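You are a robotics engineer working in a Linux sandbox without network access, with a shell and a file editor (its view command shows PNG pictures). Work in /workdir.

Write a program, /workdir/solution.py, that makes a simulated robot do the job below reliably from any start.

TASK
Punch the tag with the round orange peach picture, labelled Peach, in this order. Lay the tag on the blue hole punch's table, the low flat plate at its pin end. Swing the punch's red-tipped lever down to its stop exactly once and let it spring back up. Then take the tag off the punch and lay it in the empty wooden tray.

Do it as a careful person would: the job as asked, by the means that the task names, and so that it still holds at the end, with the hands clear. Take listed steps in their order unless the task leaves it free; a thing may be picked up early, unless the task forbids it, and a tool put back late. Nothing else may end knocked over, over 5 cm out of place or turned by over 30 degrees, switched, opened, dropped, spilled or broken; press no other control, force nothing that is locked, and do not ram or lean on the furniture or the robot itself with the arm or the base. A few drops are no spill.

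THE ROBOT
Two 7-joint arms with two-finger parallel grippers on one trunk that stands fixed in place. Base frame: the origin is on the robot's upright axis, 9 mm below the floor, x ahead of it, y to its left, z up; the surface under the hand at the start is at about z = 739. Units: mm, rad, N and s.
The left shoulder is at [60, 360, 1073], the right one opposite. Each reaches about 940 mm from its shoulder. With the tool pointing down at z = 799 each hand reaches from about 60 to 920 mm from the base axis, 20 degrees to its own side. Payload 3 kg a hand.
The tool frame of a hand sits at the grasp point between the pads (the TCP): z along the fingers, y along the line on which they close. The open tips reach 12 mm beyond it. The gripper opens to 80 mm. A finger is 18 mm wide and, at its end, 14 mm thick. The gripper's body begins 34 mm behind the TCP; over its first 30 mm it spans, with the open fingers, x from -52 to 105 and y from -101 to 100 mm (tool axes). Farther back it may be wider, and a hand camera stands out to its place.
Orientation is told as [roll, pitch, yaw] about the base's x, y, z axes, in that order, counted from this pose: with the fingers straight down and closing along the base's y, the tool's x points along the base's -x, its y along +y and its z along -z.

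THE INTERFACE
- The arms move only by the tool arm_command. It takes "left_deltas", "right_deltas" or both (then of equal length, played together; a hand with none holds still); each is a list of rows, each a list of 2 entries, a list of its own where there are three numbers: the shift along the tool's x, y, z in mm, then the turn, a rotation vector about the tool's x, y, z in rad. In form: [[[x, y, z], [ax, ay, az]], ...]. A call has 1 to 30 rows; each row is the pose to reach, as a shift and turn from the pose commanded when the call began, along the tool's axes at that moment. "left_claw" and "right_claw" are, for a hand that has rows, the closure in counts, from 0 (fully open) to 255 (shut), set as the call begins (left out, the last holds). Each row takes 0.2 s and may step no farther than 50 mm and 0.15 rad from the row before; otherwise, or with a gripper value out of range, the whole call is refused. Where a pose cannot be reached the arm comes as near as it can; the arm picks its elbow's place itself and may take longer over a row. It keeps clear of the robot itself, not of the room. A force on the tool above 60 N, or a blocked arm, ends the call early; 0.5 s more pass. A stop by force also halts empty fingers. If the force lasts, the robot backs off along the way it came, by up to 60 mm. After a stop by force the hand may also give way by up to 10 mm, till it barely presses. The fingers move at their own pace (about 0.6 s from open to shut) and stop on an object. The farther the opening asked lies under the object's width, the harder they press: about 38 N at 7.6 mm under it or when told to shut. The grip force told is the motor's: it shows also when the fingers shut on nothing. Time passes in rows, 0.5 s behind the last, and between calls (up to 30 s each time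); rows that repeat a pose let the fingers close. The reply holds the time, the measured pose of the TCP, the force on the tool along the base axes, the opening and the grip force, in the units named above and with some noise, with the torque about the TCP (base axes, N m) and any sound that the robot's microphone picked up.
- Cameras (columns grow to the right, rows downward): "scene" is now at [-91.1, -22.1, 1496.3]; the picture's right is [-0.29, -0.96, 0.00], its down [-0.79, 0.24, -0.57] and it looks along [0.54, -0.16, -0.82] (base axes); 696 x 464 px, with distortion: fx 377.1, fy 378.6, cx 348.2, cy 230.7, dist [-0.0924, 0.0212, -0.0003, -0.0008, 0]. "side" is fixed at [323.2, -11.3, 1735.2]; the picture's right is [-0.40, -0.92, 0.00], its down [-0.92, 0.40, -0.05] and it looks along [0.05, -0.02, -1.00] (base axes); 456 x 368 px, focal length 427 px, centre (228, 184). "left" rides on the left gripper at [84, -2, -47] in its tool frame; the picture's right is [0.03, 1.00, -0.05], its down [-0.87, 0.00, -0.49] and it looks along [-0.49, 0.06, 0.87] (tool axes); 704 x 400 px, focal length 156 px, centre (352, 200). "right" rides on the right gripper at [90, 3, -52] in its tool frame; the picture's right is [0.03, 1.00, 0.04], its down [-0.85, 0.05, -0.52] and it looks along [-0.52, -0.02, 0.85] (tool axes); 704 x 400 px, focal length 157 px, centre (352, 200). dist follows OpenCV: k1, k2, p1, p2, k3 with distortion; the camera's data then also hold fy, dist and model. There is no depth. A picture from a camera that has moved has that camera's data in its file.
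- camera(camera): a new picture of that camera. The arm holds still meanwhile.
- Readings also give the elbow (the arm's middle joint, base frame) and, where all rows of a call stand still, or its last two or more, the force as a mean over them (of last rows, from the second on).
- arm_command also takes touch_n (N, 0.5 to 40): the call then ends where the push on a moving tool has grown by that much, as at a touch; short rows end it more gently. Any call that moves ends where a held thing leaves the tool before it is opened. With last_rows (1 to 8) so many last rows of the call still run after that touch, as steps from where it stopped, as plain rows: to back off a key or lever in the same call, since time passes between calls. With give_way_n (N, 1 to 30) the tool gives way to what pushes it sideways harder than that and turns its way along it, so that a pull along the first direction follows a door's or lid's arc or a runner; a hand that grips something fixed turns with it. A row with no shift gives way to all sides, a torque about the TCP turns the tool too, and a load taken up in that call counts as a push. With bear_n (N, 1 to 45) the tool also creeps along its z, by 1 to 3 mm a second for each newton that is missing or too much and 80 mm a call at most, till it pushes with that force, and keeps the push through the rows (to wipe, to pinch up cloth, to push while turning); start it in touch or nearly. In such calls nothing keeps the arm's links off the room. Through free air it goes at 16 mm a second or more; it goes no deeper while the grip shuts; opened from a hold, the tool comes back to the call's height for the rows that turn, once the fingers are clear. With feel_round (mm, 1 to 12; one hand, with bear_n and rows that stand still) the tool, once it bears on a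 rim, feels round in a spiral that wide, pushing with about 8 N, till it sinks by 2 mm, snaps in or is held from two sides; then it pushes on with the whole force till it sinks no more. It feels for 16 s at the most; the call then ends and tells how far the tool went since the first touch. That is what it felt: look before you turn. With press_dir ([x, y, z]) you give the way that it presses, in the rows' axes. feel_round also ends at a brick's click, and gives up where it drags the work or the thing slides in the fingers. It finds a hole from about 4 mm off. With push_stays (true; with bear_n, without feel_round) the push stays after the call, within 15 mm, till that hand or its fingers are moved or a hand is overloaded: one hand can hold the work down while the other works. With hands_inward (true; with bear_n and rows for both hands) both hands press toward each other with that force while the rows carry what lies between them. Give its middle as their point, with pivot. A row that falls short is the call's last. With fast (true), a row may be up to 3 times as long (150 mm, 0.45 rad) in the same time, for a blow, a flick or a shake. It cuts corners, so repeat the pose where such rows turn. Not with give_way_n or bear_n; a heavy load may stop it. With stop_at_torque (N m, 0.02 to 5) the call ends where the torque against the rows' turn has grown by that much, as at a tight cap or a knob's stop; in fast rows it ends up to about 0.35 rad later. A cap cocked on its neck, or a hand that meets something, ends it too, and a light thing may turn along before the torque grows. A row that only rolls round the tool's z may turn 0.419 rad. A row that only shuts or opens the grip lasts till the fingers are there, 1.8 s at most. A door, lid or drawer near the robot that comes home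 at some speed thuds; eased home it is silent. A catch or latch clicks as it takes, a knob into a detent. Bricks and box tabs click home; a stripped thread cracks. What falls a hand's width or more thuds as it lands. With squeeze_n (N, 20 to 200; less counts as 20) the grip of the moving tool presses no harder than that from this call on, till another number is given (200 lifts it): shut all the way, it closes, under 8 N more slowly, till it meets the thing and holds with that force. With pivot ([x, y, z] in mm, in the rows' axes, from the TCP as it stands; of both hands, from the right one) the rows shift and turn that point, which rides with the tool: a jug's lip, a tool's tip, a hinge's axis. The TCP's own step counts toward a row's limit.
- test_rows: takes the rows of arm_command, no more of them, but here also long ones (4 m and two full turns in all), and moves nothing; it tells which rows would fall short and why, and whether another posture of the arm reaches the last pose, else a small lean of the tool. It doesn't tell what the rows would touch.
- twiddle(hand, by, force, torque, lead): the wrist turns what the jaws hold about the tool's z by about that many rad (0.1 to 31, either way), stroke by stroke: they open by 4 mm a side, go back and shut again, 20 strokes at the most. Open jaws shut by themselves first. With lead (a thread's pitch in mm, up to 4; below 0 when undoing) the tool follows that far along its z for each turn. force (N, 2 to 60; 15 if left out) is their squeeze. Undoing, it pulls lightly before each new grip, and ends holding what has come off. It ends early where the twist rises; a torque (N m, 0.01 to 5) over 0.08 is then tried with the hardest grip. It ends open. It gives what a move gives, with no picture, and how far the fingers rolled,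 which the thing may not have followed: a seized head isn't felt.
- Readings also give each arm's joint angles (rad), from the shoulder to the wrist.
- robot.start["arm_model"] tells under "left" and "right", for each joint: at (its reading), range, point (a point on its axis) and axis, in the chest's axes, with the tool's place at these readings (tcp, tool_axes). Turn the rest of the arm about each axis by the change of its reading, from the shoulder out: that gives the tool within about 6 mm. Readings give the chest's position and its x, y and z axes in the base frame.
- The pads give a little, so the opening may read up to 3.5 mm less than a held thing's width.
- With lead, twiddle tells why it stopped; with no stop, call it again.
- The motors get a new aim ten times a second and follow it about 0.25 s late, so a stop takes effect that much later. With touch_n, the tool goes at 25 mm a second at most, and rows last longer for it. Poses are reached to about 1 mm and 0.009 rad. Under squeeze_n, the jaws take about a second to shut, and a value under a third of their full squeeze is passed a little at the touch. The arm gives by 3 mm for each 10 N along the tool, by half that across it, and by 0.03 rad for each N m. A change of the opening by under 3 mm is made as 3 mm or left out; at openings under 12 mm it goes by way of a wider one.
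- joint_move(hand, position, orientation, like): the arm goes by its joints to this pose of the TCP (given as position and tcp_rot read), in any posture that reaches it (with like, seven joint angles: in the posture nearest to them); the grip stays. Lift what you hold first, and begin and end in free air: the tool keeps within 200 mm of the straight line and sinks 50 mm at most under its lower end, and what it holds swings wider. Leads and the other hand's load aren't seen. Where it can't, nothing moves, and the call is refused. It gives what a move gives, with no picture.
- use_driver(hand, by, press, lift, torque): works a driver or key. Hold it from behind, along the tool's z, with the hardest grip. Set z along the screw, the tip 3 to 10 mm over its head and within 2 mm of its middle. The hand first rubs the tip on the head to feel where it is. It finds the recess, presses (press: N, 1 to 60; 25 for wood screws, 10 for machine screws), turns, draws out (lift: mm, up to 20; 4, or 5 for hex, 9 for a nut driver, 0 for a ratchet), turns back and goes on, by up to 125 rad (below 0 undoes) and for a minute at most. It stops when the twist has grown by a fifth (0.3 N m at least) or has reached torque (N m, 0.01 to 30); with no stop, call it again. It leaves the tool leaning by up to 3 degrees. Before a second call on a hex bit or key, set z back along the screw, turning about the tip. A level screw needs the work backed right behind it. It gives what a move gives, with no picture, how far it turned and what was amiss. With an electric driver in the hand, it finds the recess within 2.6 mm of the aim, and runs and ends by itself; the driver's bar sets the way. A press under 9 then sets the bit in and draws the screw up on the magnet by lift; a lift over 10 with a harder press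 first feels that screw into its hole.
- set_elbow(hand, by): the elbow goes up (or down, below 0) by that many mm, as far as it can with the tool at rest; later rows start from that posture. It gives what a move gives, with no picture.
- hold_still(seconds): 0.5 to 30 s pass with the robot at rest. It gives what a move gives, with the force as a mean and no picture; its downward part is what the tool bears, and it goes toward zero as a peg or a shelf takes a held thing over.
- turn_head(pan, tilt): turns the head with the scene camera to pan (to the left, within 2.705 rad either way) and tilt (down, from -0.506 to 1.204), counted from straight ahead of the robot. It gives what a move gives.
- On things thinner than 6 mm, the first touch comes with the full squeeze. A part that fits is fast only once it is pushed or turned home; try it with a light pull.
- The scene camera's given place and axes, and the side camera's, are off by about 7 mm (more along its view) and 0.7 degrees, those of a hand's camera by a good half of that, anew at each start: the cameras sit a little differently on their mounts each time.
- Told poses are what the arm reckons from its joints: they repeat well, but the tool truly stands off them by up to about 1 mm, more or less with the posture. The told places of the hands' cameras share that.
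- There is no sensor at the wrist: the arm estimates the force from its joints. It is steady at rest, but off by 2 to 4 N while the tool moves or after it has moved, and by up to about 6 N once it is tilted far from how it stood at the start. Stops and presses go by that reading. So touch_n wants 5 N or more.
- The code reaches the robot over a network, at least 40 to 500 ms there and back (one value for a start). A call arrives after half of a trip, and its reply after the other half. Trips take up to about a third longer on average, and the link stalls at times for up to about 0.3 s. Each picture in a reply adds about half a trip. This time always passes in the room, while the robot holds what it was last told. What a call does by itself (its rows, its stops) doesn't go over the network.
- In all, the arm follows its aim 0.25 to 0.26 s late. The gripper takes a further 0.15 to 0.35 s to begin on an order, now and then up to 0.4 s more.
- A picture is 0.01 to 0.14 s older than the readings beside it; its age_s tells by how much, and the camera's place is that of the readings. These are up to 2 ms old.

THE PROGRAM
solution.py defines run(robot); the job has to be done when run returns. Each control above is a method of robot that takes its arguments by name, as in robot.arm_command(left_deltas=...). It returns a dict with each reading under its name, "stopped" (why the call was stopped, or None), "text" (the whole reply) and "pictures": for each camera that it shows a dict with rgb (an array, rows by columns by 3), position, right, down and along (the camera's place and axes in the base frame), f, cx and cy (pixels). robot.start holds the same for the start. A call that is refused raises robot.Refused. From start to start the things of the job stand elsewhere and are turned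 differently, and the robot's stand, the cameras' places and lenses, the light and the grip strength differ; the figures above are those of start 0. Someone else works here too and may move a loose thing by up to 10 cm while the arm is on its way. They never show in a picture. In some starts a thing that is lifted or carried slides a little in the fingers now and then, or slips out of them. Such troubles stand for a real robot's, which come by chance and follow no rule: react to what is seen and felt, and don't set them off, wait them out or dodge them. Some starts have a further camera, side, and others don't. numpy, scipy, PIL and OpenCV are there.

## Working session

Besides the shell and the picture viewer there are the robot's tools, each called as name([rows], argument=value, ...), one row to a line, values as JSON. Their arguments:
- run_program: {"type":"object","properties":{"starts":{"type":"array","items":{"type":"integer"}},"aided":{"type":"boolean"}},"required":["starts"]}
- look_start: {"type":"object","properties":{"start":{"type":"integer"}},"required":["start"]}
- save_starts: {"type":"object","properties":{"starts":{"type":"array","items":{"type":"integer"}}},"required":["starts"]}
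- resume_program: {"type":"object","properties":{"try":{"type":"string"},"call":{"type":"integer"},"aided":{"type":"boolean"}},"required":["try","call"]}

Start 0 reads:
time_s: 0.0
left_position: [615.7, 228.9, 1036.1]
left_tcp_rot: [0.0, 0.0, 0.0]
left_wrist_force: [0.0, 0.0, 0.0]
left_wrist_torque: [0.0, 0.0, 0.0]
left_grip_width: 80.0
left_gripper_force: 0.1
left_joint angles: [0.143, 0.103, 0.091, 2.033, -0.01, 1.007, 0.239]
left_elbow: [172.0, 335.9, 1379.1]
right_position: [559.7, -250.2, 1023.9]
right_tcp_rot: [0.0, 0.0, 0.0]
right_wrist_force: [0.0, 0.0, 0.0]
right_wrist_torque: [0.0, 0.0, 0.0]
right_grip_width: 80.0
right_gripper_force: 0.0
right_joint angles: [0.131, -0.054, 0.086, 2.262, 0.005, 0.934, 0.213]
right_elbow: [124.0, -345.1, 1393.0]
chest position: [-0.0, 0.2, 1073.0]
chest axes: [[1.0, 0.0, 0.0], [0.0, 1.0, 0.0], [0.0, 0.0, 1.0]]
head pan, tilt: [-0.295, 0.969]
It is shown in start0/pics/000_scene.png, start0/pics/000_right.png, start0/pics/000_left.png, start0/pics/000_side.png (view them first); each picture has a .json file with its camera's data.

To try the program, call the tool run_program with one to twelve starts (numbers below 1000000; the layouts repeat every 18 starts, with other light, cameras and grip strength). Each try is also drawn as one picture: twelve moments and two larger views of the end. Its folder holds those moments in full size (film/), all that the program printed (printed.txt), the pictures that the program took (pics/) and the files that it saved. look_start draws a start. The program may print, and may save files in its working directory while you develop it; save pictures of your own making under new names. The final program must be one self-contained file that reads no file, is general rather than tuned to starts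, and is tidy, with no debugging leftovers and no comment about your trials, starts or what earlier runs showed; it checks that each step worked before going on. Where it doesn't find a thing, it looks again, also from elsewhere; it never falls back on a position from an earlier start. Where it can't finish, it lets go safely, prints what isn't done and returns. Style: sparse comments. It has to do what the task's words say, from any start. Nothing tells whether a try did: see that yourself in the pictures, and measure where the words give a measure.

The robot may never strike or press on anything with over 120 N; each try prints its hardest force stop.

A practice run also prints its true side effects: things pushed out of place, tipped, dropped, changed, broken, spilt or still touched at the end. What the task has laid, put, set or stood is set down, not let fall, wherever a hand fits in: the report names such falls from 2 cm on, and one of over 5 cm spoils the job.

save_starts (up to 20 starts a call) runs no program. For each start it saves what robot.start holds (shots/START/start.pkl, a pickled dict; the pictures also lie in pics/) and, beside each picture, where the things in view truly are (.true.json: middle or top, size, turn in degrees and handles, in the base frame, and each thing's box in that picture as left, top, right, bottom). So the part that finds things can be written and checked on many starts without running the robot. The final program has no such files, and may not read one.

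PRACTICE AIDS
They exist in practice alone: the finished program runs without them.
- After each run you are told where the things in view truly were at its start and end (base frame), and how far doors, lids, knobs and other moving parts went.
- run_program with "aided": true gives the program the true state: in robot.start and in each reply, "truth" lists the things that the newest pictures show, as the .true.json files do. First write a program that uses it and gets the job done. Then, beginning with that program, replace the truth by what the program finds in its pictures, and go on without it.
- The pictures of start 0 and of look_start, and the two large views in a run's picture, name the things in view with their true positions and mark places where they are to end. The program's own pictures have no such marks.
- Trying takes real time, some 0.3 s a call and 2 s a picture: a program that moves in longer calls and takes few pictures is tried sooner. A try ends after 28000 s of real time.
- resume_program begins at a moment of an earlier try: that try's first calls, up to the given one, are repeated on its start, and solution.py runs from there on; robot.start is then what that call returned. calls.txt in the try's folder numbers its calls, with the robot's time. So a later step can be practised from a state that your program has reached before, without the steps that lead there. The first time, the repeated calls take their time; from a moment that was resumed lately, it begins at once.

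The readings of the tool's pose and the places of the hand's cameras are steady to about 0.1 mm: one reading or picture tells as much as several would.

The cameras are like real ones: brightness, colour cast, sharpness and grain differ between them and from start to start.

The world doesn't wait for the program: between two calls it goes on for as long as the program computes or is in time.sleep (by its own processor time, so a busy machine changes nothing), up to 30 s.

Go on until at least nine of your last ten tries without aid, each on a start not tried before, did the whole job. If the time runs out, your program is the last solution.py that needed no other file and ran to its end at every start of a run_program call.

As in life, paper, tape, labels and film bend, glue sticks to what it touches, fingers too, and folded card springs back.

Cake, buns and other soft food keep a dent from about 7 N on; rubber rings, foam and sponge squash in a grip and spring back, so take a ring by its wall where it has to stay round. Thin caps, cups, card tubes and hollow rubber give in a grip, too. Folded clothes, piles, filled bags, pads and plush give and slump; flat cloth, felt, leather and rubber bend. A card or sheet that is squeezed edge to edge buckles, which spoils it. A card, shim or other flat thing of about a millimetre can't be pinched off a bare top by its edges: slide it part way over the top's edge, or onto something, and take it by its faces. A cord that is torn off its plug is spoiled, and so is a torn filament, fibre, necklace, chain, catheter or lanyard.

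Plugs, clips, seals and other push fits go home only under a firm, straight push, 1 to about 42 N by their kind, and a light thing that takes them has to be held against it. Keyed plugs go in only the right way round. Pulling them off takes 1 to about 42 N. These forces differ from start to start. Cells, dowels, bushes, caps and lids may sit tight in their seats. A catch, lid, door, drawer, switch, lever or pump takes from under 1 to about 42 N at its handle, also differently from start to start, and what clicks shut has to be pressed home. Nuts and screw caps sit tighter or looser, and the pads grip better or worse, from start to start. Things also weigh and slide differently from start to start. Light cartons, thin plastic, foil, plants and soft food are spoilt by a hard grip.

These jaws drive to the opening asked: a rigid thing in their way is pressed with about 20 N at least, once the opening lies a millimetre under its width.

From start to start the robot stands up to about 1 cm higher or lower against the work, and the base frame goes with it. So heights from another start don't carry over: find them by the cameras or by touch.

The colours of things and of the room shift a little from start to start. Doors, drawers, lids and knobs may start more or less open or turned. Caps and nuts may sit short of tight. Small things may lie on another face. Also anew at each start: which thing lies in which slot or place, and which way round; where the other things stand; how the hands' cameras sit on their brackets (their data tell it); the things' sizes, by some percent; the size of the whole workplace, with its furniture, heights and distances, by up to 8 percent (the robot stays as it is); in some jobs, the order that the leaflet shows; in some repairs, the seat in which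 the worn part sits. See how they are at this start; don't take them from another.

```bash
cd /workdir; ls -laR . | head -50; cat start0/pics/*.json
```

```text
.:
total 16
drwxr-xr-x  4 agent agent 4096 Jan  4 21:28 .
drwxr-xr-x 22 root  root  4096 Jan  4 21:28 ..
drwxr-xr-x  2 agent agent 4096 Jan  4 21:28 pics
drwxr-xr-x  3 agent agent 4096 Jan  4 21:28 start0

./pics:
total 8
drwxr-xr-x 2 agent agent 4096 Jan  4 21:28 .
drwxr-xr-x 4 agent agent 4096 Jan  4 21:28 ..

./start0:
total 12
drwxr-xr-x 3 agent agent 4096 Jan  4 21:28 .
drwxr-xr-x 4 agent agent 4096 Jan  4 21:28 ..
drwxr-xr-x 2 agent agent 4096 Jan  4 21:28 pics

./start0/pics:
total 1528
drwxr-xr-x 2 agent agent   4096 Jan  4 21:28 .
drwxr-xr-x 3 agent agent   4096 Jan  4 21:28 ..
-rw-r--r-- 1 agent agent    194 Jan  1  1970 000_left.json
-rw-r--r-- 1 agent agent 420362 Jan  1  1970 000_left.png
-rw-r--r-- 1 agent agent    199 Jan  1  1970 000_right.json
-rw-r--r-- 1 agent agent 412938 Jan  1  1970 000_right.png
-rw-r--r-- 1 agent agent    273 Jan  1  1970 000_scene.json
-rw-r--r-- 1 agent agent 432667 Jan  1  1970 000_scene.png
-rw-r--r-- 1 agent agent    195 Jan  1  1970 000_side.json
-rw-r--r-- 1 agent agent 267701 Jan  1  1970 000_side.png
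{"position": [531.5, 227.8, 1083.3], "right": [-0.0312, 0.9981, 0.052], "down": [0.872, 0.0017, 0.4895], "along": [0.4885, 0.0606, -0.8704], "f": 155.9, "cx": 352.0, "cy": 200.0, "age_s": 0.048}{"position": [469.5, -247.8, 1074.3], "right": [-0.0306, 0.9986, -0.0437], "down": [0.8521, 0.0489, 0.5212], "along": [0.5225, -0.0214, -0.8523], "f": 156.7, "cx": 352.0, "cy": 200.0, "age_s": 0.036}{"position": [-91.1, -22.1, 1496.3], "right": [-0.2911, -0.9567, 0.0], "down": [-0.7887, 0.24, -0.566], "along": [0.5415, -0.1647, -0.8244], "f": 377.1, "cx": 348.2, "cy": 230.7, "fy": 378.6, "dist": [-0.0924, 0.0212, -0.0003, -0.0008, 0], "model": "radial", "age_s": 0.04}{"position": [323.2, -11.3, 1735.2], "right": [-0.4001, -0.9165, 0.0], "down": [-0.9151, 0.3996, -0.0536], "along": [0.0491, -0.0215, -0.9986], "f": 427.1, "cx": 228.0, "cy": 184.0, "age_s": 0.1}
```

View /workdir/start0/pics/000_scene.png

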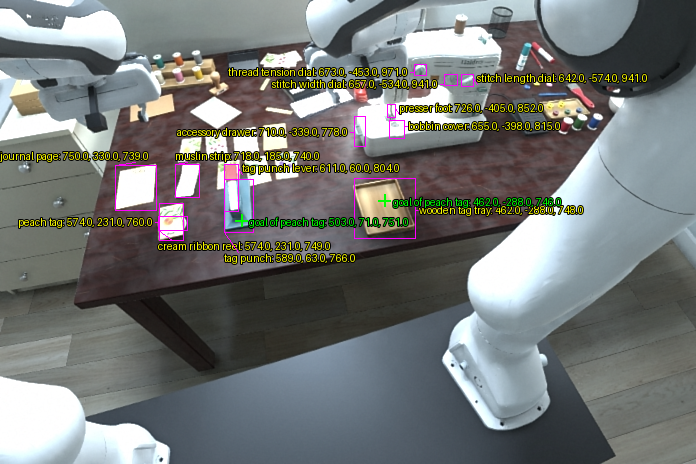

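View /workdir/start0/pics/000_right.png

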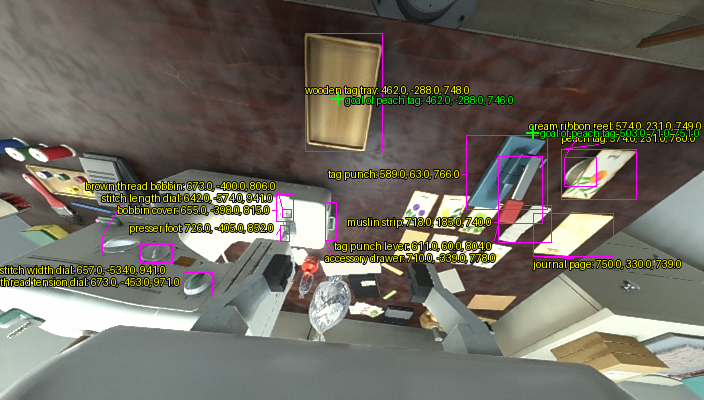

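View /workdir/start0/pics/000_left.png

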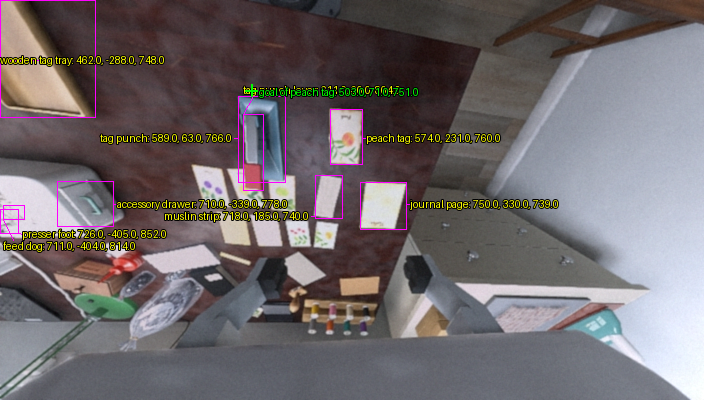

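View /workdir/start0/pics/000_side.png

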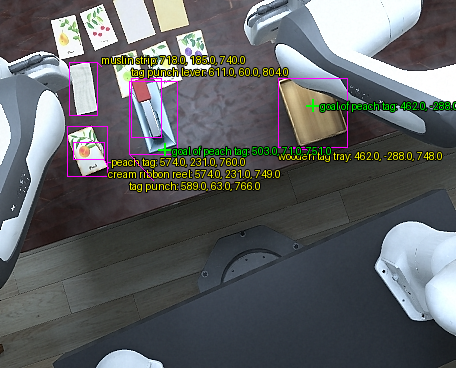

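save_starts(starts=[0,1,2,3,4,5,6,7,8,9,10,11,12,13,14,15,16,17])

```text
shots/0: start.pkl, pics/000_scene.true.json, pics/000_right.true.json, pics/000_left.true.json, pics/000_side.true.json
shots/1: start.pkl, pics/000_scene.true.json, pics/000_right.true.json, pics/000_left.true.json, pics/000_side.true.json
shots/2: start.pkl, pics/000_scene.true.json, pics/000_right.true.json, pics/000_left.true.json, pics/000_side.true.json
shots/3: start.pkl, pics/000_scene.true.json, pics/000_right.true.json, pics/000_left.true.json, pics/000_side.true.json
shots/4: start.pkl, pics/000_scene.true.json, pics/000_right.true.json, pics/000_left.true.json, pics/000_side.true.json
shots/5: start.pkl, pics/000_scene.true.json, pics/000_right.true.json, pics/000_left.true.json, pics/000_side.true.json
shots/6: start.pkl, pics/000_scene.true.json, pics/000_right.true.json, pics/000_left.true.json, pics/000_side.true.json
shots/7: start.pkl, pics/000_scene.true.json, pics/000_right.true.json, pics/000_left.true.json, pics/000_side.true.json
shots/8: start.pkl, pics/000_scene.true.json, pics/000_right.true.json, pics/000_left.true.json, pics/000_side.true.json
shots/9: start.pkl, pics/000_scene.true.json, pics/000_right.true.json, pics/000_left.true.json, pics/000_side.true.json
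shots/10: start.pkl, pics/000_scene.true.json, pics/000_right.true.json, pics/000_left.true.json, pics/000_side.true.json
shots/11: start.pkl, pics/000_scene.true.json, pics/000_right.true.json, pics/000_left.true.json, pics/000_side.true.json
shots/12: start.pkl, pics/000_scene.true.json, pics/000_right.true.json, pics/000_left.true.json, pics/000_side.true.json
shots/13: start.pkl, pics/000_scene.true.json, pics/000_right.true.json, pics/000_left.true.json, pics/000_side.true.json
shots/14: start.pkl, pics/000_scene.true.json, pics/000_right.true.json, pics/000_left.true.json, pics/000_side.true.json
shots/15: start.pkl, pics/000_scene.true.json, pics/000_right.true.json, pics/000_left.true.json, pics/000_side.true.json
shots/16: start.pkl, pics/000_scene.true.json, pics/000_right.true.json, pics/000_left.true.json, pics/000_side.true.json
shots/17: start.pkl, pics/000_scene.true.json, pics/000_right.true.json, pics/000_left.true.json, pics/000_side.true.json
```

```bash
cd /workdir; ls -R shots/0; cat shots/0/pics/000_scene.true.json; echo; python3 -c "
import pickle
d=pickle.load(open('shots/0/start.pkl','rb'))
for k,v in d.items():
    if k=='pictures':
        for c,p in v.items(): print(c,{a:(b.shape if a=='rgb' else b) for a,b in p.items()})
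    else: print(k,repr(v))
"; nproc; free -g; python3 -c "import cv2,scipy,numpy,sys;print(cv2.__version__,scipy.__version__,numpy.__version__,sys.version)"; pip list 2>/dev/null
```

```text
shots/0:
pics
start.pkl

shots/0/pics:
000_left.json
000_left.png
000_left.true.json
000_right.json
000_right.png
000_right.true.json
000_scene.json
000_scene.png
000_scene.true.json
000_side.json
000_side.png
000_side.true.json
{"time_s": 0.0, "things": [{"name": "peach tag", "centre": [574.0, 231.0, 760.0], "corners": [[624.0, 199.0, 760.0], [626.0, 259.0, 760.0], [524.0, 262.0, 760.0], [522.0, 202.0, 760.0]], "top_z": 760.0, "own_corners": [[524.0, 262.0, 760.0], [522.0, 202.0, 760.0], [624.0, 199.0, 760.0], [626.0, 259.0, 760.0]], "lies_open": 1.0, "box": [159, 203, 183, 240]}, {"name": "tag punch's table", "top": [523.0, 70.0, 751.0], "size": [68.0, 103.0], "yaw": -96.0}, {"name": "tag punch lever", "centre": [611.0, 60.0, 804.0], "handles": [[643.0, 57.0, 816.0]], "moves": "turns", "axis": [0.1, 0.99, 0.0], "pivot": [543.0, 67.0, 786.0], "now": -0.0, "shut_open": [0.0, 21.0], "box": [224, 164, 238, 211]}, {"name": "wooden tag tray", "centre": [462.0, -288.0, 748.0], "size": [161.0, 118.0, 17.0], "yaw": -5.0, "tilt": 0, "foot_top_z": [739.0, 756.0], "box": [354, 178, 415, 238]}, {"name": "thread tension dial", "centre": [673.0, -453.0, 971.0], "handles": [[666.0, -452.0, 971.0]], "moves": "turns", "axis": [0.99, -0.1, 0.0], "pivot": [678.0, -453.0, 971.0], "now": 90.0, "shut_open": [0.0, 180.0], "box": [414, 64, 426, 75]}, {"name": "bobbin cover", "centre": [655.0, -398.0, 815.0], "handles": [[630.0, -395.0, 813.0]], "moves": "slides", "axis": [-0.99, 0.1, 0.0], "now": 0.0, "shut_open": [0.0, 35.0], "box": [389, 120, 404, 138]}, {"name": "presser foot", "centre": [726.0, -405.0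, 852.0], "moves": "slides", "axis": [0.0, 0.0, 1.0], "now": 6.0, "shut_open": [0.0, 9.0], "box": [387, 104, 395, 117]}, {"name": "brown thread bobbin", "centre": [673.0, -400.0, 806.0], "size": [20.0, 20.0, 11.0], "yaw": -96.0, "tilt": 0, "foot_top_z": [801.0, 812.0]}, {"name": "cream ribbon reel", "centre": [574.0, 231.0, 749.0], "size": [64.0, 64.0, 20.0], "yaw": -96.0, "tilt": 0, "foot_top_z": [739.0, 759.0], "box": [158, 216, 187, 230]}, {"name": "feed dog", "centre": [711.0, -404.0, 814.0], "moves": "slides", "axis": [0.0, 0.0, 1.0], "now": -0.0, "shut_open": [-1.0, 3.0]}, {"name": "accessory drawer", "centre": [710.0, -339.0, 778.0], "handles": [[714.0, -299.0, 788.0]], "moves": "slides", "axis": [0.1, 0.99, 0.0], "now": 0.0, "shut_open": [0.0, 55.0], "box": [354, 116, 365, 146]}, {"name": "stitch width dial", "centre": [657.0, -534.0, 941.0], "handles": [[654.0, -533.0, 941.0]], "moves": "turns", "axis": [0.92, -0.4, 0.0], "pivot": [658.0, -535.0, 941.0], "now": 96.0, "shut_open": [0.0, 120.0], "box": [444, 74, 457, 85]}, {"name": "muslin strip", "centre": [718.0, 185.0, 740.0], "corners": [[780.0, 196.0, 740.0], [665.0, 222.0, 740.0], [657.0, 175.0, 739.0], [771.0, 149.0, 739.0]], "top_z": 740.0, "own_corners": [[665.0, 222.0, 740.0], [657.0, 175.0, 739.0], [771.0, 149.0, 739.0], [780.0, 196.0, 740.0]], "lies_open": 1.0, "box": [175, 164, 199, 197]}, {"name": "tag punch", "centre": [589.0, 63.0, 766.0], "size": [68.0, 161.0, 53.0], "yaw": -96.0, "tilt": 0, "foot_top_z": [739.0, 792.0], "box": [224, 179, 253, 232]}, {"name": "journal page", "centre": [750.0, 330.0, 739.0], "corners": [[820.0, 276.0, 739.0], [825.0, 378.0, 739.0], [681.0, 385.0, 739.0], [676.0, 283.0, 739.0]], "top_z": 739.0, "own_corners": [[681.0, 385.0, 739.0], [676.0, 283.0, 739.0], [820.0, 276.0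, 739.0], [825.0, 378.0, 739.0]], "lies_open": 1.0, "box": [115, 165, 156, 210]}, {"name": "stitch length dial", "centre": [642.0, -574.0, 941.0], "handles": [[637.0, -573.0, 941.0]], "moves": "turns", "axis": [0.96, -0.28, 0.0], "pivot": [643.0, -574.0, 941.0], "now": 60.0, "shut_open": [0.0, 90.0], "box": [461, 74, 473, 86]}]}
stopped None
text 'time_s: 0.0\nleft_position: [615.7, 228.9, 1036.1]\nleft_tcp_rot: [0.0, 0.0, 0.0]\nleft_wrist_force: [0.0, 0.0, 0.0]\nleft_wrist_torque: [0.0, 0.0, 0.0]\nleft_grip_width: 80.0\nleft_gripper_force: 0.1\nleft_joint angles: [0.143, 0.103, 0.091, 2.033, -0.01, 1.007, 0.239]\nleft_elbow: [172.0, 335.9, 1379.1]\nright_position: [559.7, -250.2, 1023.9]\nright_tcp_rot: [0.0, 0.0, 0.0]\nright_wrist_force: [0.0, 0.0, 0.0]\nright_wrist_torque: [0.0, 0.0, 0.0]\nright_grip_width: 80.0\nright_gripper_force: 0.0\nright_joint angles: [0.131, -0.054, 0.086, 2.262, 0.005, 0.934, 0.213]\nright_elbow: [124.0, -345.1, 1393.0]\nchest position: [-0.0, 0.2, 1073.0]\nchest axes: [[1.0, 0.0, 0.0], [0.0, 1.0, 0.0], [0.0, 0.0, 1.0]]\nhead pan, tilt: [-0.295, 0.969]'
time_s 0.0
left_position [615.7, 228.9, 1036.1]
left_tcp_rot [0.0, 0.0, 0.0]
left_wrist_force [0.0, 0.0, 0.0]
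left_wrist_torque [0.0, 0.0, 0.0]
left_grip_width 80.0
left_gripper_force 0.1
left_joint angles [0.143, 0.103, 0.091, 2.033, -0.01, 1.007, 0.239]
left_elbow [172.0, 335.9, 1379.1]
right_position [559.7, -250.2, 1023.9]
right_tcp_rot [0.0, 0.0, 0.0]
right_wrist_force [0.0, 0.0, 0.0]
right_wrist_torque [0.0, 0.0, 0.0]
right_grip_width 80.0
right_gripper_force 0.0
right_joint angles [0.131, -0.054, 0.086, 2.262, 0.005, 0.934, 0.213]
right_elbow [124.0, -345.1, 1393.0]
chest position [-0.0, 0.2, 1073.0]
chest axes [[1.0, 0.0, 0.0], [0.0, 1.0, 0.0], [0.0, 0.0, 1.0]]
head pan, tilt [-0.295, 0.969]
scene {'position': array([ -91.1,  -22.1, 1496.3]), 'right': array([-0.2911, -0.9567,  0.    ]), 'down': array([-0.7887,  0.24  , -0.566 ]), 'along': array([ 0.5415, -0.1647, -0.8244]), 'f': 377.1, 'cx': 348.2, 'cy': 230.7, 'fy': 378.6, 'dist': array([-0.0924,  0.0212, -0.0003, -0.0008,  0.    ]), 'model': 'radial', 'age_s': 0.04, 'rgb': (464, 696, 3)}
right {'position': array([ 469.5, -247.8, 1074.3]), 'right': array([-0.0306,  0.9986, -0.0437]), 'down': array([0.8521, 0.0489, 0.5212]), 'along': array([ 0.5225, -0.0214, -0.8523]), 'f': 156.7, 'cx': 352.0, 'cy': 200.0, 'age_s': 0.036, 'rgb': (400, 704, 3)}
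left {'position': array([ 531.5,  227.8, 1083.3]), 'right': array([-0.0312,  0.9981,  0.052 ]), 'down': array([0.872 , 0.0017, 0.4895]), 'along': array([ 0.4885,  0.0606, -0.8704]), 'f': 155.9, 'cx': 352.0, 'cy': 200.0, 'age_s': 0.048, 'rgb': (400, 704, 3)}
side {'position': array([ 323.2,  -11.3, 1735.2]), 'right': array([-0.4001, -0.9165,  0.    ]), 'down': array([-0.9151,  0.3996, -0.0536]), 'along': array([ 0.0491, -0.0215, -0.9986]), 'f': 427.1, 'cx': 228.0, 'cy': 184.0, 'age_s': 0.1, 'rgb': (368, 456, 3)}
arm_model {'left': {'at': [0.14242, 0.10297, 0.09163, 2.03313, -0.011, 1.00636, 0.23876], 'range': [[-2.86234, 2.86234], [-1.72788, 1.72788], [-2.86234, 2.86234], [0.10472, 3.03687], [-2.86234, 2.86234], [-0.57596, 3.12414], [-3.64774, 2.07694]], 'point': [[60.0, 360.0, 0.0], [60.0, 360.0, 0.0], [92.2, 355.4, 314.3], [172.0, 336.3, 305.9], [530.2, 249.8, 170.0], [530.2, 249.8, 170.0], [615.6, 228.9, 62.9]], 'axis': [[0.0, 0.0, -1.0], [0.142, 0.9899, 0.0], [-0.1018, 0.0146, -0.9947], [0.2314, 0.9728, -0.0094], [-0.8205, 0.2004, 0.5353], [0.2371, 0.9715, -0.0002], [0.0004, 0.0001, 1.0]], 'slides': [False, False, False, False, False, False, False], 'tcp': [615.6, 228.9, -37.1], 'tool_axes': [[-1.0, 0.0007, 0.0004], [0.0007, 1.0, -0.0001], [-0.0004, -0.0001, -1.0]]}, 'right': {'at': [0.1309, -0.05341, 0.08482, 2.26107, 0.00559, 0.93305, 0.21276], 'range': [[-2.86234, 2.86234], [-1.72788, 1.72788], [-2.86234, 2.86234], [0.10472, 3.03687], [-2.86234, 2.86234], [-0.57596, 3.12414], [-3.64774, 2.07694]], 'point': [[60.0, -360.0, 0.0], [60.0, -360.0, 0.0], [43.3, -362.2, 315.6], [123.8, -344.5, 319.9], [473.4, -268.7, 157.8], [473.4, -268.7, 157.8], [559.5, -250.1, 50.9]], 'axis': [[0.0, 0.0, 1.0], [-0.1306, 0.9914, 0.0], [-0.0529, -0.007, 0.9986], [-0.214, 0.9768, -0.0045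], [0.7857, 0.1694, -0.5949], [-0.2107, 0.9775, 0.0], [0.0006, 0.0001, -1.0]], 'slides': [False, False, False, False, False, False, False], 'tcp': [559.5, -250.1, -49.1], 'tool_axes': [[-1.0, 0.0005, -0.0006], [0.0005, 1.0, 0.0001], [0.0006, 0.0001, -1.0]]}}
2
               total        used        free      shared  buff/cache   available
Mem:               3           0           3           0           0           3
Swap:              0           0           0
4.12.0 1.16.1 2.3.5 3.13.15 (main, Aug  5 2026, 12:25:43) [GCC 15.3.0]
```

```bash
cd /workdir; mkdir -p dev view; cat > dev/common.py <<'E'
import json,glob,pickle,numpy as np,cv2
def truth(s):
    T={}
    for f in glob.glob(f'/workdir/shots/{s}/pics/*.true.json'):
        for t in json.load(open(f))['things']: T[t['name']]=t
    return T
def start(s): return pickle.load(open(f'/workdir/shots/{s}/start.pkl','rb'))
def save(n,im): cv2.imwrite('/workdir/view/'+n,np.ascontiguousarray(im[...,::-1]) if im.ndim==3 else im)
def grid(ims,c):
    h=max(i.shape[0] for i in ims);w=max(i.shape[1] for i in ims)
    r=(len(ims)+c-1)//c
    G=np.zeros((r*h,c*w,3),np.uint8)
    for k,i in enumerate(ims):
        if i.ndim==2: i=np.dstack([i]*3)
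        G[k//c*h:k//c*h+i.shape[0],k%c*w:k%c*w+i.shape[1]]=i
    return G
E
cd dev; python3 -c "
from common import *
for s in range(18):
    T=truth(s);d=start(s)
    print('==',s,list(d['pictures']),d['left_position'],d['right_position'],d['left_tcp_rot'],d['head pan, tilt'])
    for n,t in T.items():
        if any(k in n for k in ['tag','reel','punch']): print('  ',{k:v for k,v in t.items() if k not in('box','corners','moves','tilt','lies_open')})
    print('  ',[n for n in T if not any(k in n for k in ['tag','reel','punch','dial','foot','dog','bobbin','drawer'])])
" | sed 's/\.0\b//g; s/'"'"'//g'
```

```text
== 0 [scene, right, left, side] [615.7, 228.9, 1036.1] [559.7, -250.2, 1023.9] [0, 0, 0] [-0.295, 0.969]
   {name: peach tag, centre: [574, 231, 760], top_z: 760, own_corners: [[524, 262, 760], [522, 202, 760], [624, 199, 760], [626, 259, 760]]}
   {name: "tag punchs table", top: [523, 70, 751], size: [68, 103], yaw: -96}
   {name: tag punch lever, centre: [611, 60, 804], handles: [[643, 57, 816]], axis: [0.1, 0.99, 0], pivot: [543, 67, 786], now: -0, shut_open: [0, 21]}
   {name: wooden tag tray, centre: [462, -288, 748], size: [161, 118, 17], yaw: -5, foot_top_z: [739, 756]}
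   {name: cream ribbon reel, centre: [574, 231, 749], size: [64, 64, 20], yaw: -96, foot_top_z: [739, 759]}
   {name: tag punch, centre: [589, 63, 766], size: [68, 161, 53], yaw: -96, foot_top_z: [739, 792]}
   [muslin strip, journal page]
== 1 [scene, right, left, side] [457.8, 278.2, 1022.8] [478.8, -74.8, 1052.7] [0, 0, 0] [0.229, 0.78]
   {name: peach tag, centre: [465, 244, 741], top_z: 741, own_corners: [[411, 268, 741], [418, 209, 741], [519, 220, 741], [512, 280, 741]]}
   {name: "tag punchs table", top: [437, 78, 732], size: [68, 103], yaw: -88}
   {name: tag punch lever, centre: [526, 82, 784], handles: [[558, 83, 797]], axis: [-0.04, 1, 0], pivot: [458, 79, 766], now: -0, shut_open: [0, 21]}
   {name: wooden tag tray, centre: [468, -66, 729], size: [155, 132, 17], yaw: 147, foot_top_z: [720, 737]}
   {name: cream ribbon reel, centre: [465, 244, 730], size: [63, 63, 21], yaw: -88, foot_top_z: [720, 741]}
   {name: tag punch, centre: [504, 81, 746], size: [68, 160, 52], yaw: -88, foot_top_z: [720, 773]}
   {name: plum tag, centre: [627, -51, 720], top_z: 720, own_corners: [[576, -21, 720], [576, -81, 720], [677, -82, 720], [678, -22, 720]]}
   {name: lemon tag, centre: [620, 29, 720], top_z: 720, own_corners: [[565, 51, 720], [574, -8, 720], [674, 7, 720], [665, 66, 720]]}
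   {name: apple tag, centre: [620, 109, 720], top_z: 720, own_corners: [[569, 139, 720], [569, 79, 720], [671, 80, 720], [670, 140, 720]]}
   [muslin strip, journal page, needle bar, pear picture]
== 2 [scene, right, left, side] [581.4, 387.9, 1105.7] [557.7, -125.4, 1109.5] [0, 0, 0] [-0.028, 0.948]
   {name: peach tag, centre: [541, 291, 816], top_z: 816, own_corners: [[485, 323, 816], [486, 256, 816], [598, 259, 816], [597, 325, 816]]}
   {name: "tag punchs table", top: [494, 111, 808], size: [75, 113], yaw: -93}
   {name: tag punch lever, centre: [592, 106, 866], handles: [[627, 104, 880]], axis: [0.05, 1, 0], pivot: [516, 110, 847], now: -0, shut_open: [0, 21]}
   {name: wooden tag tray, centre: [485, -31, 805], size: [182, 134, 20], yaw: 158, foot_top_z: [795, 815]}
   {name: cream ribbon reel, centre: [541, 291, 805], size: [68, 68, 20], yaw: -93, foot_top_z: [795, 815]}
   {name: plum tag, centre: [690, -51, 795], top_z: 795, own_corners: [[637, -12, 795], [630, -78, 795], [742, -90, 795], [749, -24, 795]]}
   {name: lemon tag, centre: [690, 38, 795], top_z: 795, own_corners: [[632, 68, 795], [635, 2, 795], [748, 8, 795], [744, 74, 795]]}
   {name: tag punch, centre: [567, 107, 824], size: [75, 177, 58], yaw: -93, foot_top_z: [795, 853]}
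   {name: apple tag, centre: [698, 126, 795], top_z: 795, own_corners: [[645, 164, 795], [640, 98, 795], [751, 89, 795], [757, 155, 795]]}
   [thread take-up link, journal page, muslin strip]
== 3 [scene, right, left, side] [403.7, 387.6, 1145.5] [484.1, 32.8, 1077] [0, -0.002, 0] [0.166, 0.897]
   {name: peach tag, centre: [430, 371, 805], top_z: 805, own_corners: [[370, 394, 805], [380, 330, 805], [489, 347, 805], [479, 412, 805]]}
   {name: "tag punchs table", top: [408, 190, 795], size: [73, 111], yaw: -85}
   {name: tag punch lever, centre: [504, 198, 852], handles: [[538, 201, 866]], axis: [-0.09, 1, 0], pivot: [430, 192, 833], now: -0, shut_open: [0, 21]}
   {name: wooden tag tray, centre: [398, -62, 793], size: [174, 137, 20], yaw: 47, foot_top_z: [783, 802]}
   {name: plum tag, centre: [620, 59, 783], top_z: 783, own_corners: [[564, 90, 783], [566, 25, 783], [676, 29, 783], [674, 94, 783]]}
   {name: tag punch, centre: [480, 196, 811], size: [73, 173, 57], yaw: -85, foot_top_z: [783, 840]}
   {name: lemon tag, centre: [608, 146, 783], top_z: 783, own_corners: [[548, 167, 783], [560, 103, 783], [668, 124, 783], [656, 188, 783]]}
   {name: cream ribbon reel, centre: [430, 371, 794], size: [69, 69, 22], yaw: -85, foot_top_z: [783, 805]}
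   {name: apple tag, centre: [604, 233, 783], top_z: 783, own_corners: [[548, 262, 783], [551, 197, 783], [661, 203, 783], [658, 268, 783]]}
   [thread take-up link, brown backing card, muslin strip]
== 4 [scene, right, left, side] [529.2, 357.6, 1052.5] [607.9, -114.6, 1136.7] [0.002, 0, -0.002] [-0.068, 0.735]
   {name: peach tag, centre: [519, 274, 798], top_z: 798, own_corners: [[465, 306, 798], [466, 242, 798], [573, 243, 798], [573, 306, 798]]}
   {name: "tag punchs table", top: [471, 102, 791], size: [72, 109], yaw: -94}
   {name: tag punch lever, centre: [565, 96, 846], handles: [[599, 94, 860]], axis: [0.07, 1, 0], pivot: [493, 101, 828], now: -0, shut_open: [0, 21]}
   {name: wooden tag tray, centre: [417, -208, 788], size: [162, 132, 19], yaw: -113, foot_top_z: [779, 797]}
   {name: cream ribbon reel, centre: [519, 274, 788], size: [63, 63, 19], yaw: -94, foot_top_z: [779, 798]}
   {name: plum tag, centre: [657, -56, 779], top_z: 779, own_corners: [[607, -18, 779], [599, -81, 779], [706, -94, 779], [714, -30, 779]]}
   {name: tag punch, centre: [542, 98, 807], size: [72, 170, 55], yaw: -94, foot_top_z: [779, 834]}
   {name: lemon tag, centre: [658, 30, 779], top_z: 779, own_corners: [[603, 59, 779], [605, -4, 779], [713, 0, 779], [711, 64, 779]]}
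   [thread take-up link, journal page, muslin strip]
== 5 [scene, right, left, side] [614.9, 226.7, 973.3] [530.4, -308, 1021] [0, 0, 0.002] [-0.155, 0.726]
   {name: peach tag, centre: [542, 167, 724], top_z: 724, own_corners: [[494, 198, 724], [492, 140, 724], [590, 136, 724], [592, 194, 724]]}
   {name: "tag punchs table", top: [491, 13, 716], size: [65, 99], yaw: -97}
   {name: tag punch lever, centre: [575, 3, 766], handles: [[606, -1, 778]], axis: [0.12, 0.99, 0], pivot: [510, 11, 749], now: -0, shut_open: [0, 21]}
   {name: wooden tag tray, centre: [441, -322, 713], size: [159, 116, 17], yaw: 103, foot_top_z: [704, 722]}
   {name: cream ribbon reel, centre: [542, 167, 714], size: [58, 58, 20], yaw: -97, foot_top_z: [704, 724]}
   [needle bar, journal page, muslin strip]
== 6 [scene, right, left, side] [574.7, 327.1, 968.6] [566.4, -183.8, 954.6] [0, 0, 0.002] [-0.197, 0.995]
   {name: peach tag, centre: [545, 247, 713], top_z: 713, own_corners: [[493, 271, 713], [499, 214, 713], [596, 223, 713], [591, 281, 713]]}
   {name: "tag punchs table", top: [516, 88, 705], size: [65, 99], yaw: -89}
   {name: tag punch lever, centre: [601, 90, 755], handles: [[632, 91, 768]], axis: [-0.03, 1, 0], pivot: [535, 88, 739], now: -0, shut_open: [0, 21]}
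   {name: wooden tag tray, centre: [449, -151, 702], size: [152, 120, 16], yaw: -104, foot_top_z: [694, 710]}
   {name: cream ribbon reel, centre: [545, 247, 703], size: [59, 59, 19], yaw: 92, foot_top_z: [694, 713]}
   {name: plum tag, centre: [696, -40, 694], top_z: 694, own_corners: [[648, -10, 694], [647, -67, 694], [744, -70, 694], [746, -12, 694]]}
   [needle bar, journal page, muslin strip]
== 7 [scene, right, left, side] [488.6, 387.5, 1050.7] [595.9, -79.1, 1135.8] [0.002, 0.002, -0.003] [0.147, 1.021]
   {name: peach tag, centre: [492, 350, 791], top_z: 791, own_corners: [[434, 374, 791], [443, 311, 791], [550, 326, 791], [541, 389, 791]]}
   {name: "tag punchs table", top: [468, 173, 784], size: [72, 109], yaw: -86}
   {name: tag punch lever, centre: [562, 180, 839], handles: [[596, 182, 853]], axis: [-0.07, 1, 0], pivot: [490, 175, 821], now: -0, shut_open: [0, 21]}
   {name: wooden tag tray, centre: [471, -228, 781], size: [153, 130, 19], yaw: 50, foot_top_z: [771, 790]}
   {name: cream ribbon reel, centre: [492, 350, 781], size: [65, 65, 19], yaw: -86, foot_top_z: [771, 791]}
   {name: tag punch, centre: [538, 178, 799], size: [72, 170, 56], yaw: -86, foot_top_z: [771, 827]}
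   {name: apple tag, centre: [661, 212, 772], top_z: 772, own_corners: [[606, 242, 772], [608, 178, 772], [716, 182, 772], [714, 246, 772]]}
   [thread take-up link, muslin strip, needle bar, journal page]
== 8 [scene, right, left, side] [528.7, 319.5, 1140.4] [640.4, -176, 1072.4] [0, 0, 0] [-0.323, 0.773]
   {name: peach tag, centre: [554, 269, 813], top_z: 813, own_corners: [[496, 296, 813], [502, 231, 813], [611, 241, 813], [605, 306, 813]]}
   {name: "tag punchs table", top: [520, 90, 806], size: [73, 111], yaw: -89}
   {name: tag punch lever, centre: [616, 92, 862], handles: [[650, 93, 876]], axis: [-0.02, 1, 0], pivot: [542, 90, 843], now: -0, shut_open: [0, 21]}
   {name: wooden tag tray, centre: [539, -232, 803], size: [163, 130, 19], yaw: -32, foot_top_z: [793, 812]}
   {name: plum tag, centre: [722, -54, 793], top_z: 793, own_corners: [[668, -20, 793], [666, -85, 793], [776, -88, 793], [778, -24, 793]]}
   {name: cream ribbon reel, centre: [554, 269, 803], size: [66, 66, 20], yaw: -89, foot_top_z: [793, 813]}
   {name: lemon tag, centre: [716, 32, 793], top_z: 793, own_corners: [[657, 58, 793], [665, -7, 793], [775, 7, 793], [766, 72, 793]]}
   [thread take-up link, needle bar]
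== 9 [scene, right, left, side] [484.2, 205.3, 1184.4] [632.2, -201.5, 1143.1] [0, 0, 0] [-0.243, 0.892]
   {name: peach tag, centre: [537, 265, 837], top_z: 837, own_corners: [[481, 300, 837], [480, 233, 837], [593, 231, 837], [594, 298, 837]]}
   {name: "tag punchs table", top: [482, 86, 829], size: [75, 114], yaw: -95}
   {name: tag punch lever, centre: [581, 77, 887], handles: [[616, 74, 901]], axis: [0.09, 1, 0], pivot: [505, 84, 867], now: -0, shut_open: [0, 21]}
   {name: wooden tag tray, centre: [421, -280, 825], size: [167, 145, 19], yaw: 143, foot_top_z: [816, 835]}
   {name: plum tag, centre: [673, -84, 816], top_z: 816, own_corners: [[621, -43, 816], [612, -109, 816], [724, -125, 816], [734, -59, 816]]}
   {name: cream ribbon reel, centre: [537, 265, 826], size: [73, 73, 21], yaw: -95, foot_top_z: [816, 836]}
   {name: tag punch, centre: [556, 80, 845], size: [75, 178, 58], yaw: -95, foot_top_z: [816, 874]}
   {name: lemon tag, centre: [676, 5, 816], top_z: 816, own_corners: [[619, 38, 816], [620, -29, 816], [733, -27, 816], [732, 40, 816]]}
   [thread take-up link]
== 10 [scene, right, left, side] [535, 354.7, 1071.8] [660.9, -35.6, 972.2] [0, 0, 0] [-0.04, 0.986]
   {name: peach tag, centre: [481, 348, 732], top_z: 732, own_corners: [[426, 368, 732], [436, 309, 732], [536, 327, 732], [525, 386, 732]]}
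   {name: "tag punchs table", top: [464, 181, 724], size: [67, 102], yaw: -84}
   {name: tag punch lever, centre: [552, 191, 776], handles: [[584, 194, 789]], axis: [-0.11, 0.99, 0], pivot: [484, 183, 759], now: -0, shut_open: [0, 21]}
   {name: wooden tag tray, centre: [515, -131, 722], size: [149, 120, 19], yaw: 57, foot_top_z: [713, 731]}
   {name: plum tag, centre: [661, 65, 713], top_z: 713, own_corners: [[609, 92, 713], [612, 33, 713], [713, 38, 713], [710, 98, 713]]}
   {name: lemon tag, centre: [649, 144, 713], top_z: 713, own_corners: [[593, 163, 713], [605, 104, 713], [704, 126, 713], [692, 184, 713]]}
   [thread take-up link, brown backing card]
== 11 [scene, right, left, side] [604.9, 316.2, 1079.2] [593.9, -239.9, 1039.2] [0, 0, 0] [0.239, 1.044]
   {name: peach tag, centre: [488, 207, 736], top_z: 736, own_corners: [[438, 237, 736], [438, 178, 736], [538, 178, 736], [538, 237, 736]]}
   {name: "tag punchs table", top: [443, 48, 728], size: [66, 101], yaw: -94}
   {name: tag punch lever, centre: [530, 42, 779], handles: [[561, 40, 792]], axis: [0.07, 1, 0], pivot: [463, 47, 762], now: -0, shut_open: [0, 21]}
   {name: wooden tag tray, centre: [379, -257, 725], size: [148, 134, 16], yaw: 12, foot_top_z: [717, 733]}
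   [thread take-up link, needle bar, rotary hook, brown thread spool]
== 12 [scene, right, left, side] [504.5, 356.3, 1095.7] [607.5, -34, 1127.9] [0, 0, 0] [0.332, 1.012]
   {name: peach tag, centre: [485, 325, 801], top_z: 801, own_corners: [[426, 347, 801], [438, 284, 801], [543, 304, 801], [531, 367, 801]]}
   {name: "tag punchs table", top: [468, 148, 791], size: [72, 109], yaw: -83}
   {name: tag punch lever, centre: [562, 159, 846], handles: [[595, 163, 860]], axis: [-0.12, 0.99, 0], pivot: [490, 150, 828], now: -0, shut_open: [0, 21]}
   {name: wooden tag tray, centre: [496, -100, 787], size: [166, 139, 17], yaw: 176, foot_top_z: [779, 796]}
   {name: cream ribbon reel, centre: [485, 325, 790], size: [69, 69, 22], yaw: -83, foot_top_z: [779, 801]}
   {name: plum tag, centre: [679, 26, 779], top_z: 779, own_corners: [[624, 54, 779], [628, -9, 779], [735, -2, 779], [731, 62, 779]]}
   {name: tag punch, centre: [538, 156, 807], size: [72, 169, 55], yaw: -83, foot_top_z: [779, 835]}
   {name: lemon tag, centre: [665, 110, 779], top_z: 779, own_corners: [[606, 129, 779], [620, 67, 779], [725, 91, 779], [711, 153, 779]]}
   {name: apple tag, centre: [659, 195, 779], top_z: 779, own_corners: [[603, 223, 779], [608, 159, 779], [716, 168, 779], [710, 232, 779]]}
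   [thread take-up link, muslin strip, journal page, needle bar]
== 13 [scene, right, left, side] [509.9, 411.1, 1134.1] [551.8, -82, 1159.9] [-0.002, 0.002, 0.002] [-0.035, 0.991]
   {name: peach tag, centre: [453, 382, 818], top_z: 818, own_corners: [[392, 405, 818], [403, 340, 818], [514, 358, 818], [503, 424, 818]]}
   {name: "tag punchs table", top: [433, 197, 809], size: [75, 114], yaw: -85}
   {name: tag punch lever, centre: [530, 206, 867], handles: [[565, 209, 881]], axis: [-0.09, 1, 0], pivot: [455, 199, 848], now: -0, shut_open: [0, 21]}
   {name: wooden tag tray, centre: [459, -248, 806], size: [176, 144, 18], yaw: 61, foot_top_z: [796, 815]}
   {name: cream ribbon reel, centre: [453, 382, 807], size: [74, 74, 22], yaw: -85, foot_top_z: [796, 818]}
   {name: tag punch, centre: [506, 204, 826], size: [75, 177, 58], yaw: -85, foot_top_z: [796, 855]}
   {name: apple tag, centre: [633, 242, 797], top_z: 797, own_corners: [[574, 271, 797], [578, 205, 797], [691, 212, 797], [687, 278, 797]]}
   [muslin strip, journal page]
== 14 [scene, right, left, side] [449.9, 416.9, 1071.1] [479, -77.5, 1018.8] [0, 0, 0.002] [0.475, 0.92]
   {name: peach tag, centre: [505, 335, 742], top_z: 742, own_corners: [[451, 357, 742], [460, 298, 742], [559, 314, 742], [549, 373, 742]]}
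   {name: "tag punchs table", top: [485, 171, 733], size: [67, 101], yaw: -85}
   {name: tag punch lever, centre: [572, 179, 785], handles: [[603, 182, 797]], axis: [-0.09, 1, 0], pivot: [505, 173, 768], now: -0, shut_open: [0, 21]}
   {name: wooden tag tray, centre: [480, -64, 730], size: [160, 134, 17], yaw: -27, foot_top_z: [722, 739]}
   {name: cream ribbon reel, centre: [505, 335, 732], size: [64, 64, 20], yaw: 95, foot_top_z: [722, 742]}
   {name: plum tag, centre: [678, 53, 722], top_z: 722, own_corners: [[627, 80, 722], [629, 21, 722], [729, 25, 722], [727, 84, 722]]}
   {name: tag punch, centre: [550, 177, 748], size: [67, 157, 51], yaw: -85, foot_top_z: [722, 774]}
   {name: lemon tag, centre: [667, 131, 722], top_z: 722, own_corners: [[612, 150, 722], [623, 92, 722], [721, 112, 722], [710, 170, 722]]}
   [journal page, muslin strip]
== 15 [scene, right, left, side] [433.6, 276.1, 1081.1] [508.5, -99.1, 1150.4] [0, 0, 0] [0.368, 0.813]
   {name: peach tag, centre: [540, 299, 808], top_z: 808, own_corners: [[485, 330, 807], [486, 266, 807], [595, 267, 807], [595, 332, 807]]}
   {name: "tag punchs table", top: [492, 124, 799], size: [73, 111], yaw: -93}
   {name: tag punch lever, centre: [588, 118, 856], handles: [[622, 116, 869]], axis: [0.06, 1, 0], pivot: [514, 122, 837], now: -0, shut_open: [0, 21]}
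   {name: wooden tag tray, centre: [441, -149, 796], size: [162, 145, 20], yaw: 61, foot_top_z: [787, 806]}
   {name: cream ribbon reel, centre: [540, 299, 797], size: [69, 69, 21], yaw: -93, foot_top_z: [787, 807]}
   {name: tag punch, centre: [564, 119, 815], size: [73, 173, 56], yaw: -93, foot_top_z: [787, 844]}
   {name: plum tag, centre: [682, -36, 787], top_z: 787, own_corners: [[631, 2, 787], [624, -62, 787], [733, -75, 787], [740, -10, 787]]}
   {name: apple tag, centre: [692, 137, 787], top_z: 787, own_corners: [[640, 174, 787], [634, 110, 787], [744, 100, 787], [750, 164, 787]]}
   {name: lemon tag, centre: [683, 51, 787], top_z: 787, own_corners: [[626, 80, 787], [629, 16, 787], [739, 21, 787], [736, 86, 787]]}
   [muslin strip, needle bar]
== 16 [scene, right, left, side] [567.4, 356.9, 963.8] [676.9, -130, 1010.4] [0, 0, 0] [-0.159, 0.827]
   {name: peach tag, centre: [522, 297, 724], top_z: 724, own_corners: [[468, 317, 724], [478, 259, 724], [576, 276, 724], [566, 334, 724]]}
   {name: "tag punchs table", top: [504, 133, 716], size: [66, 100], yaw: -84}
   {name: tag punch lever, centre: [590, 141, 767], handles: [[621, 144, 780]], axis: [-0.1, 1, 0], pivot: [524, 135, 750], now: -0, shut_open: [0, 21]}
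   {name: wooden tag tray, centre: [455, -179, 713], size: [154, 116, 17], yaw: 3, foot_top_z: [705, 722]}
   {name: cream ribbon reel, centre: [522, 297, 714], size: [68, 68, 19], yaw: -84, foot_top_z: [705, 724]}
   [thread take-up link, needle bar, journal page, muslin strip]
== 17 [scene, right, left, side] [528.1, 335.3, 1102.7] [499.3, -128.4, 1088.1] [0, 0, -0.002] [-0.194, 0.935]
   {name: peach tag, centre: [466, 358, 816], top_z: 817, own_corners: [[406, 383, 816], [416, 317, 816], [527, 334, 816], [517, 400, 816]]}
   {name: "tag punchs table", top: [442, 174, 808], size: [75, 113], yaw: -86}
   {name: tag punch lever, centre: [540, 182, 866], handles: [[575, 184, 880]], axis: [-0.08, 1, 0], pivot: [465, 176, 846], now: -0, shut_open: [0, 21]}
   {name: wooden tag tray, centre: [454, -274, 804], size: [170, 141, 18], yaw: -17, foot_top_z: [795, 813]}
   {name: cream ribbon reel, centre: [466, 358, 806], size: [65, 65, 21], yaw: -85, foot_top_z: [795, 816]}
   {name: tag punch, centre: [515, 180, 824], size: [75, 177, 58], yaw: -86, foot_top_z: [795, 853]}
   {name: apple tag, centre: [643, 216, 795], top_z: 795, own_corners: [[585, 246, 795], [588, 180, 795], [701, 185, 795], [698, 251, 795]]}
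   {name: plum tag, centre: [657, 39, 795], top_z: 795, own_corners: [[600, 70, 795], [602, 4, 795], [714, 7, 795], [712, 73, 795]]}
   [muslin strip, journal page]
```

```bash
cd /workdir/dev; python3 -c "
from common import *
save('a.png',grid([start(s)['pictures']['scene']['rgb'][:330] for s in range(0,9)],3))
save('b.png',grid([start(s)['pictures']['scene']['rgb'][:330] for s in range(9,18)],3))
"
```

```text
(no output)
```

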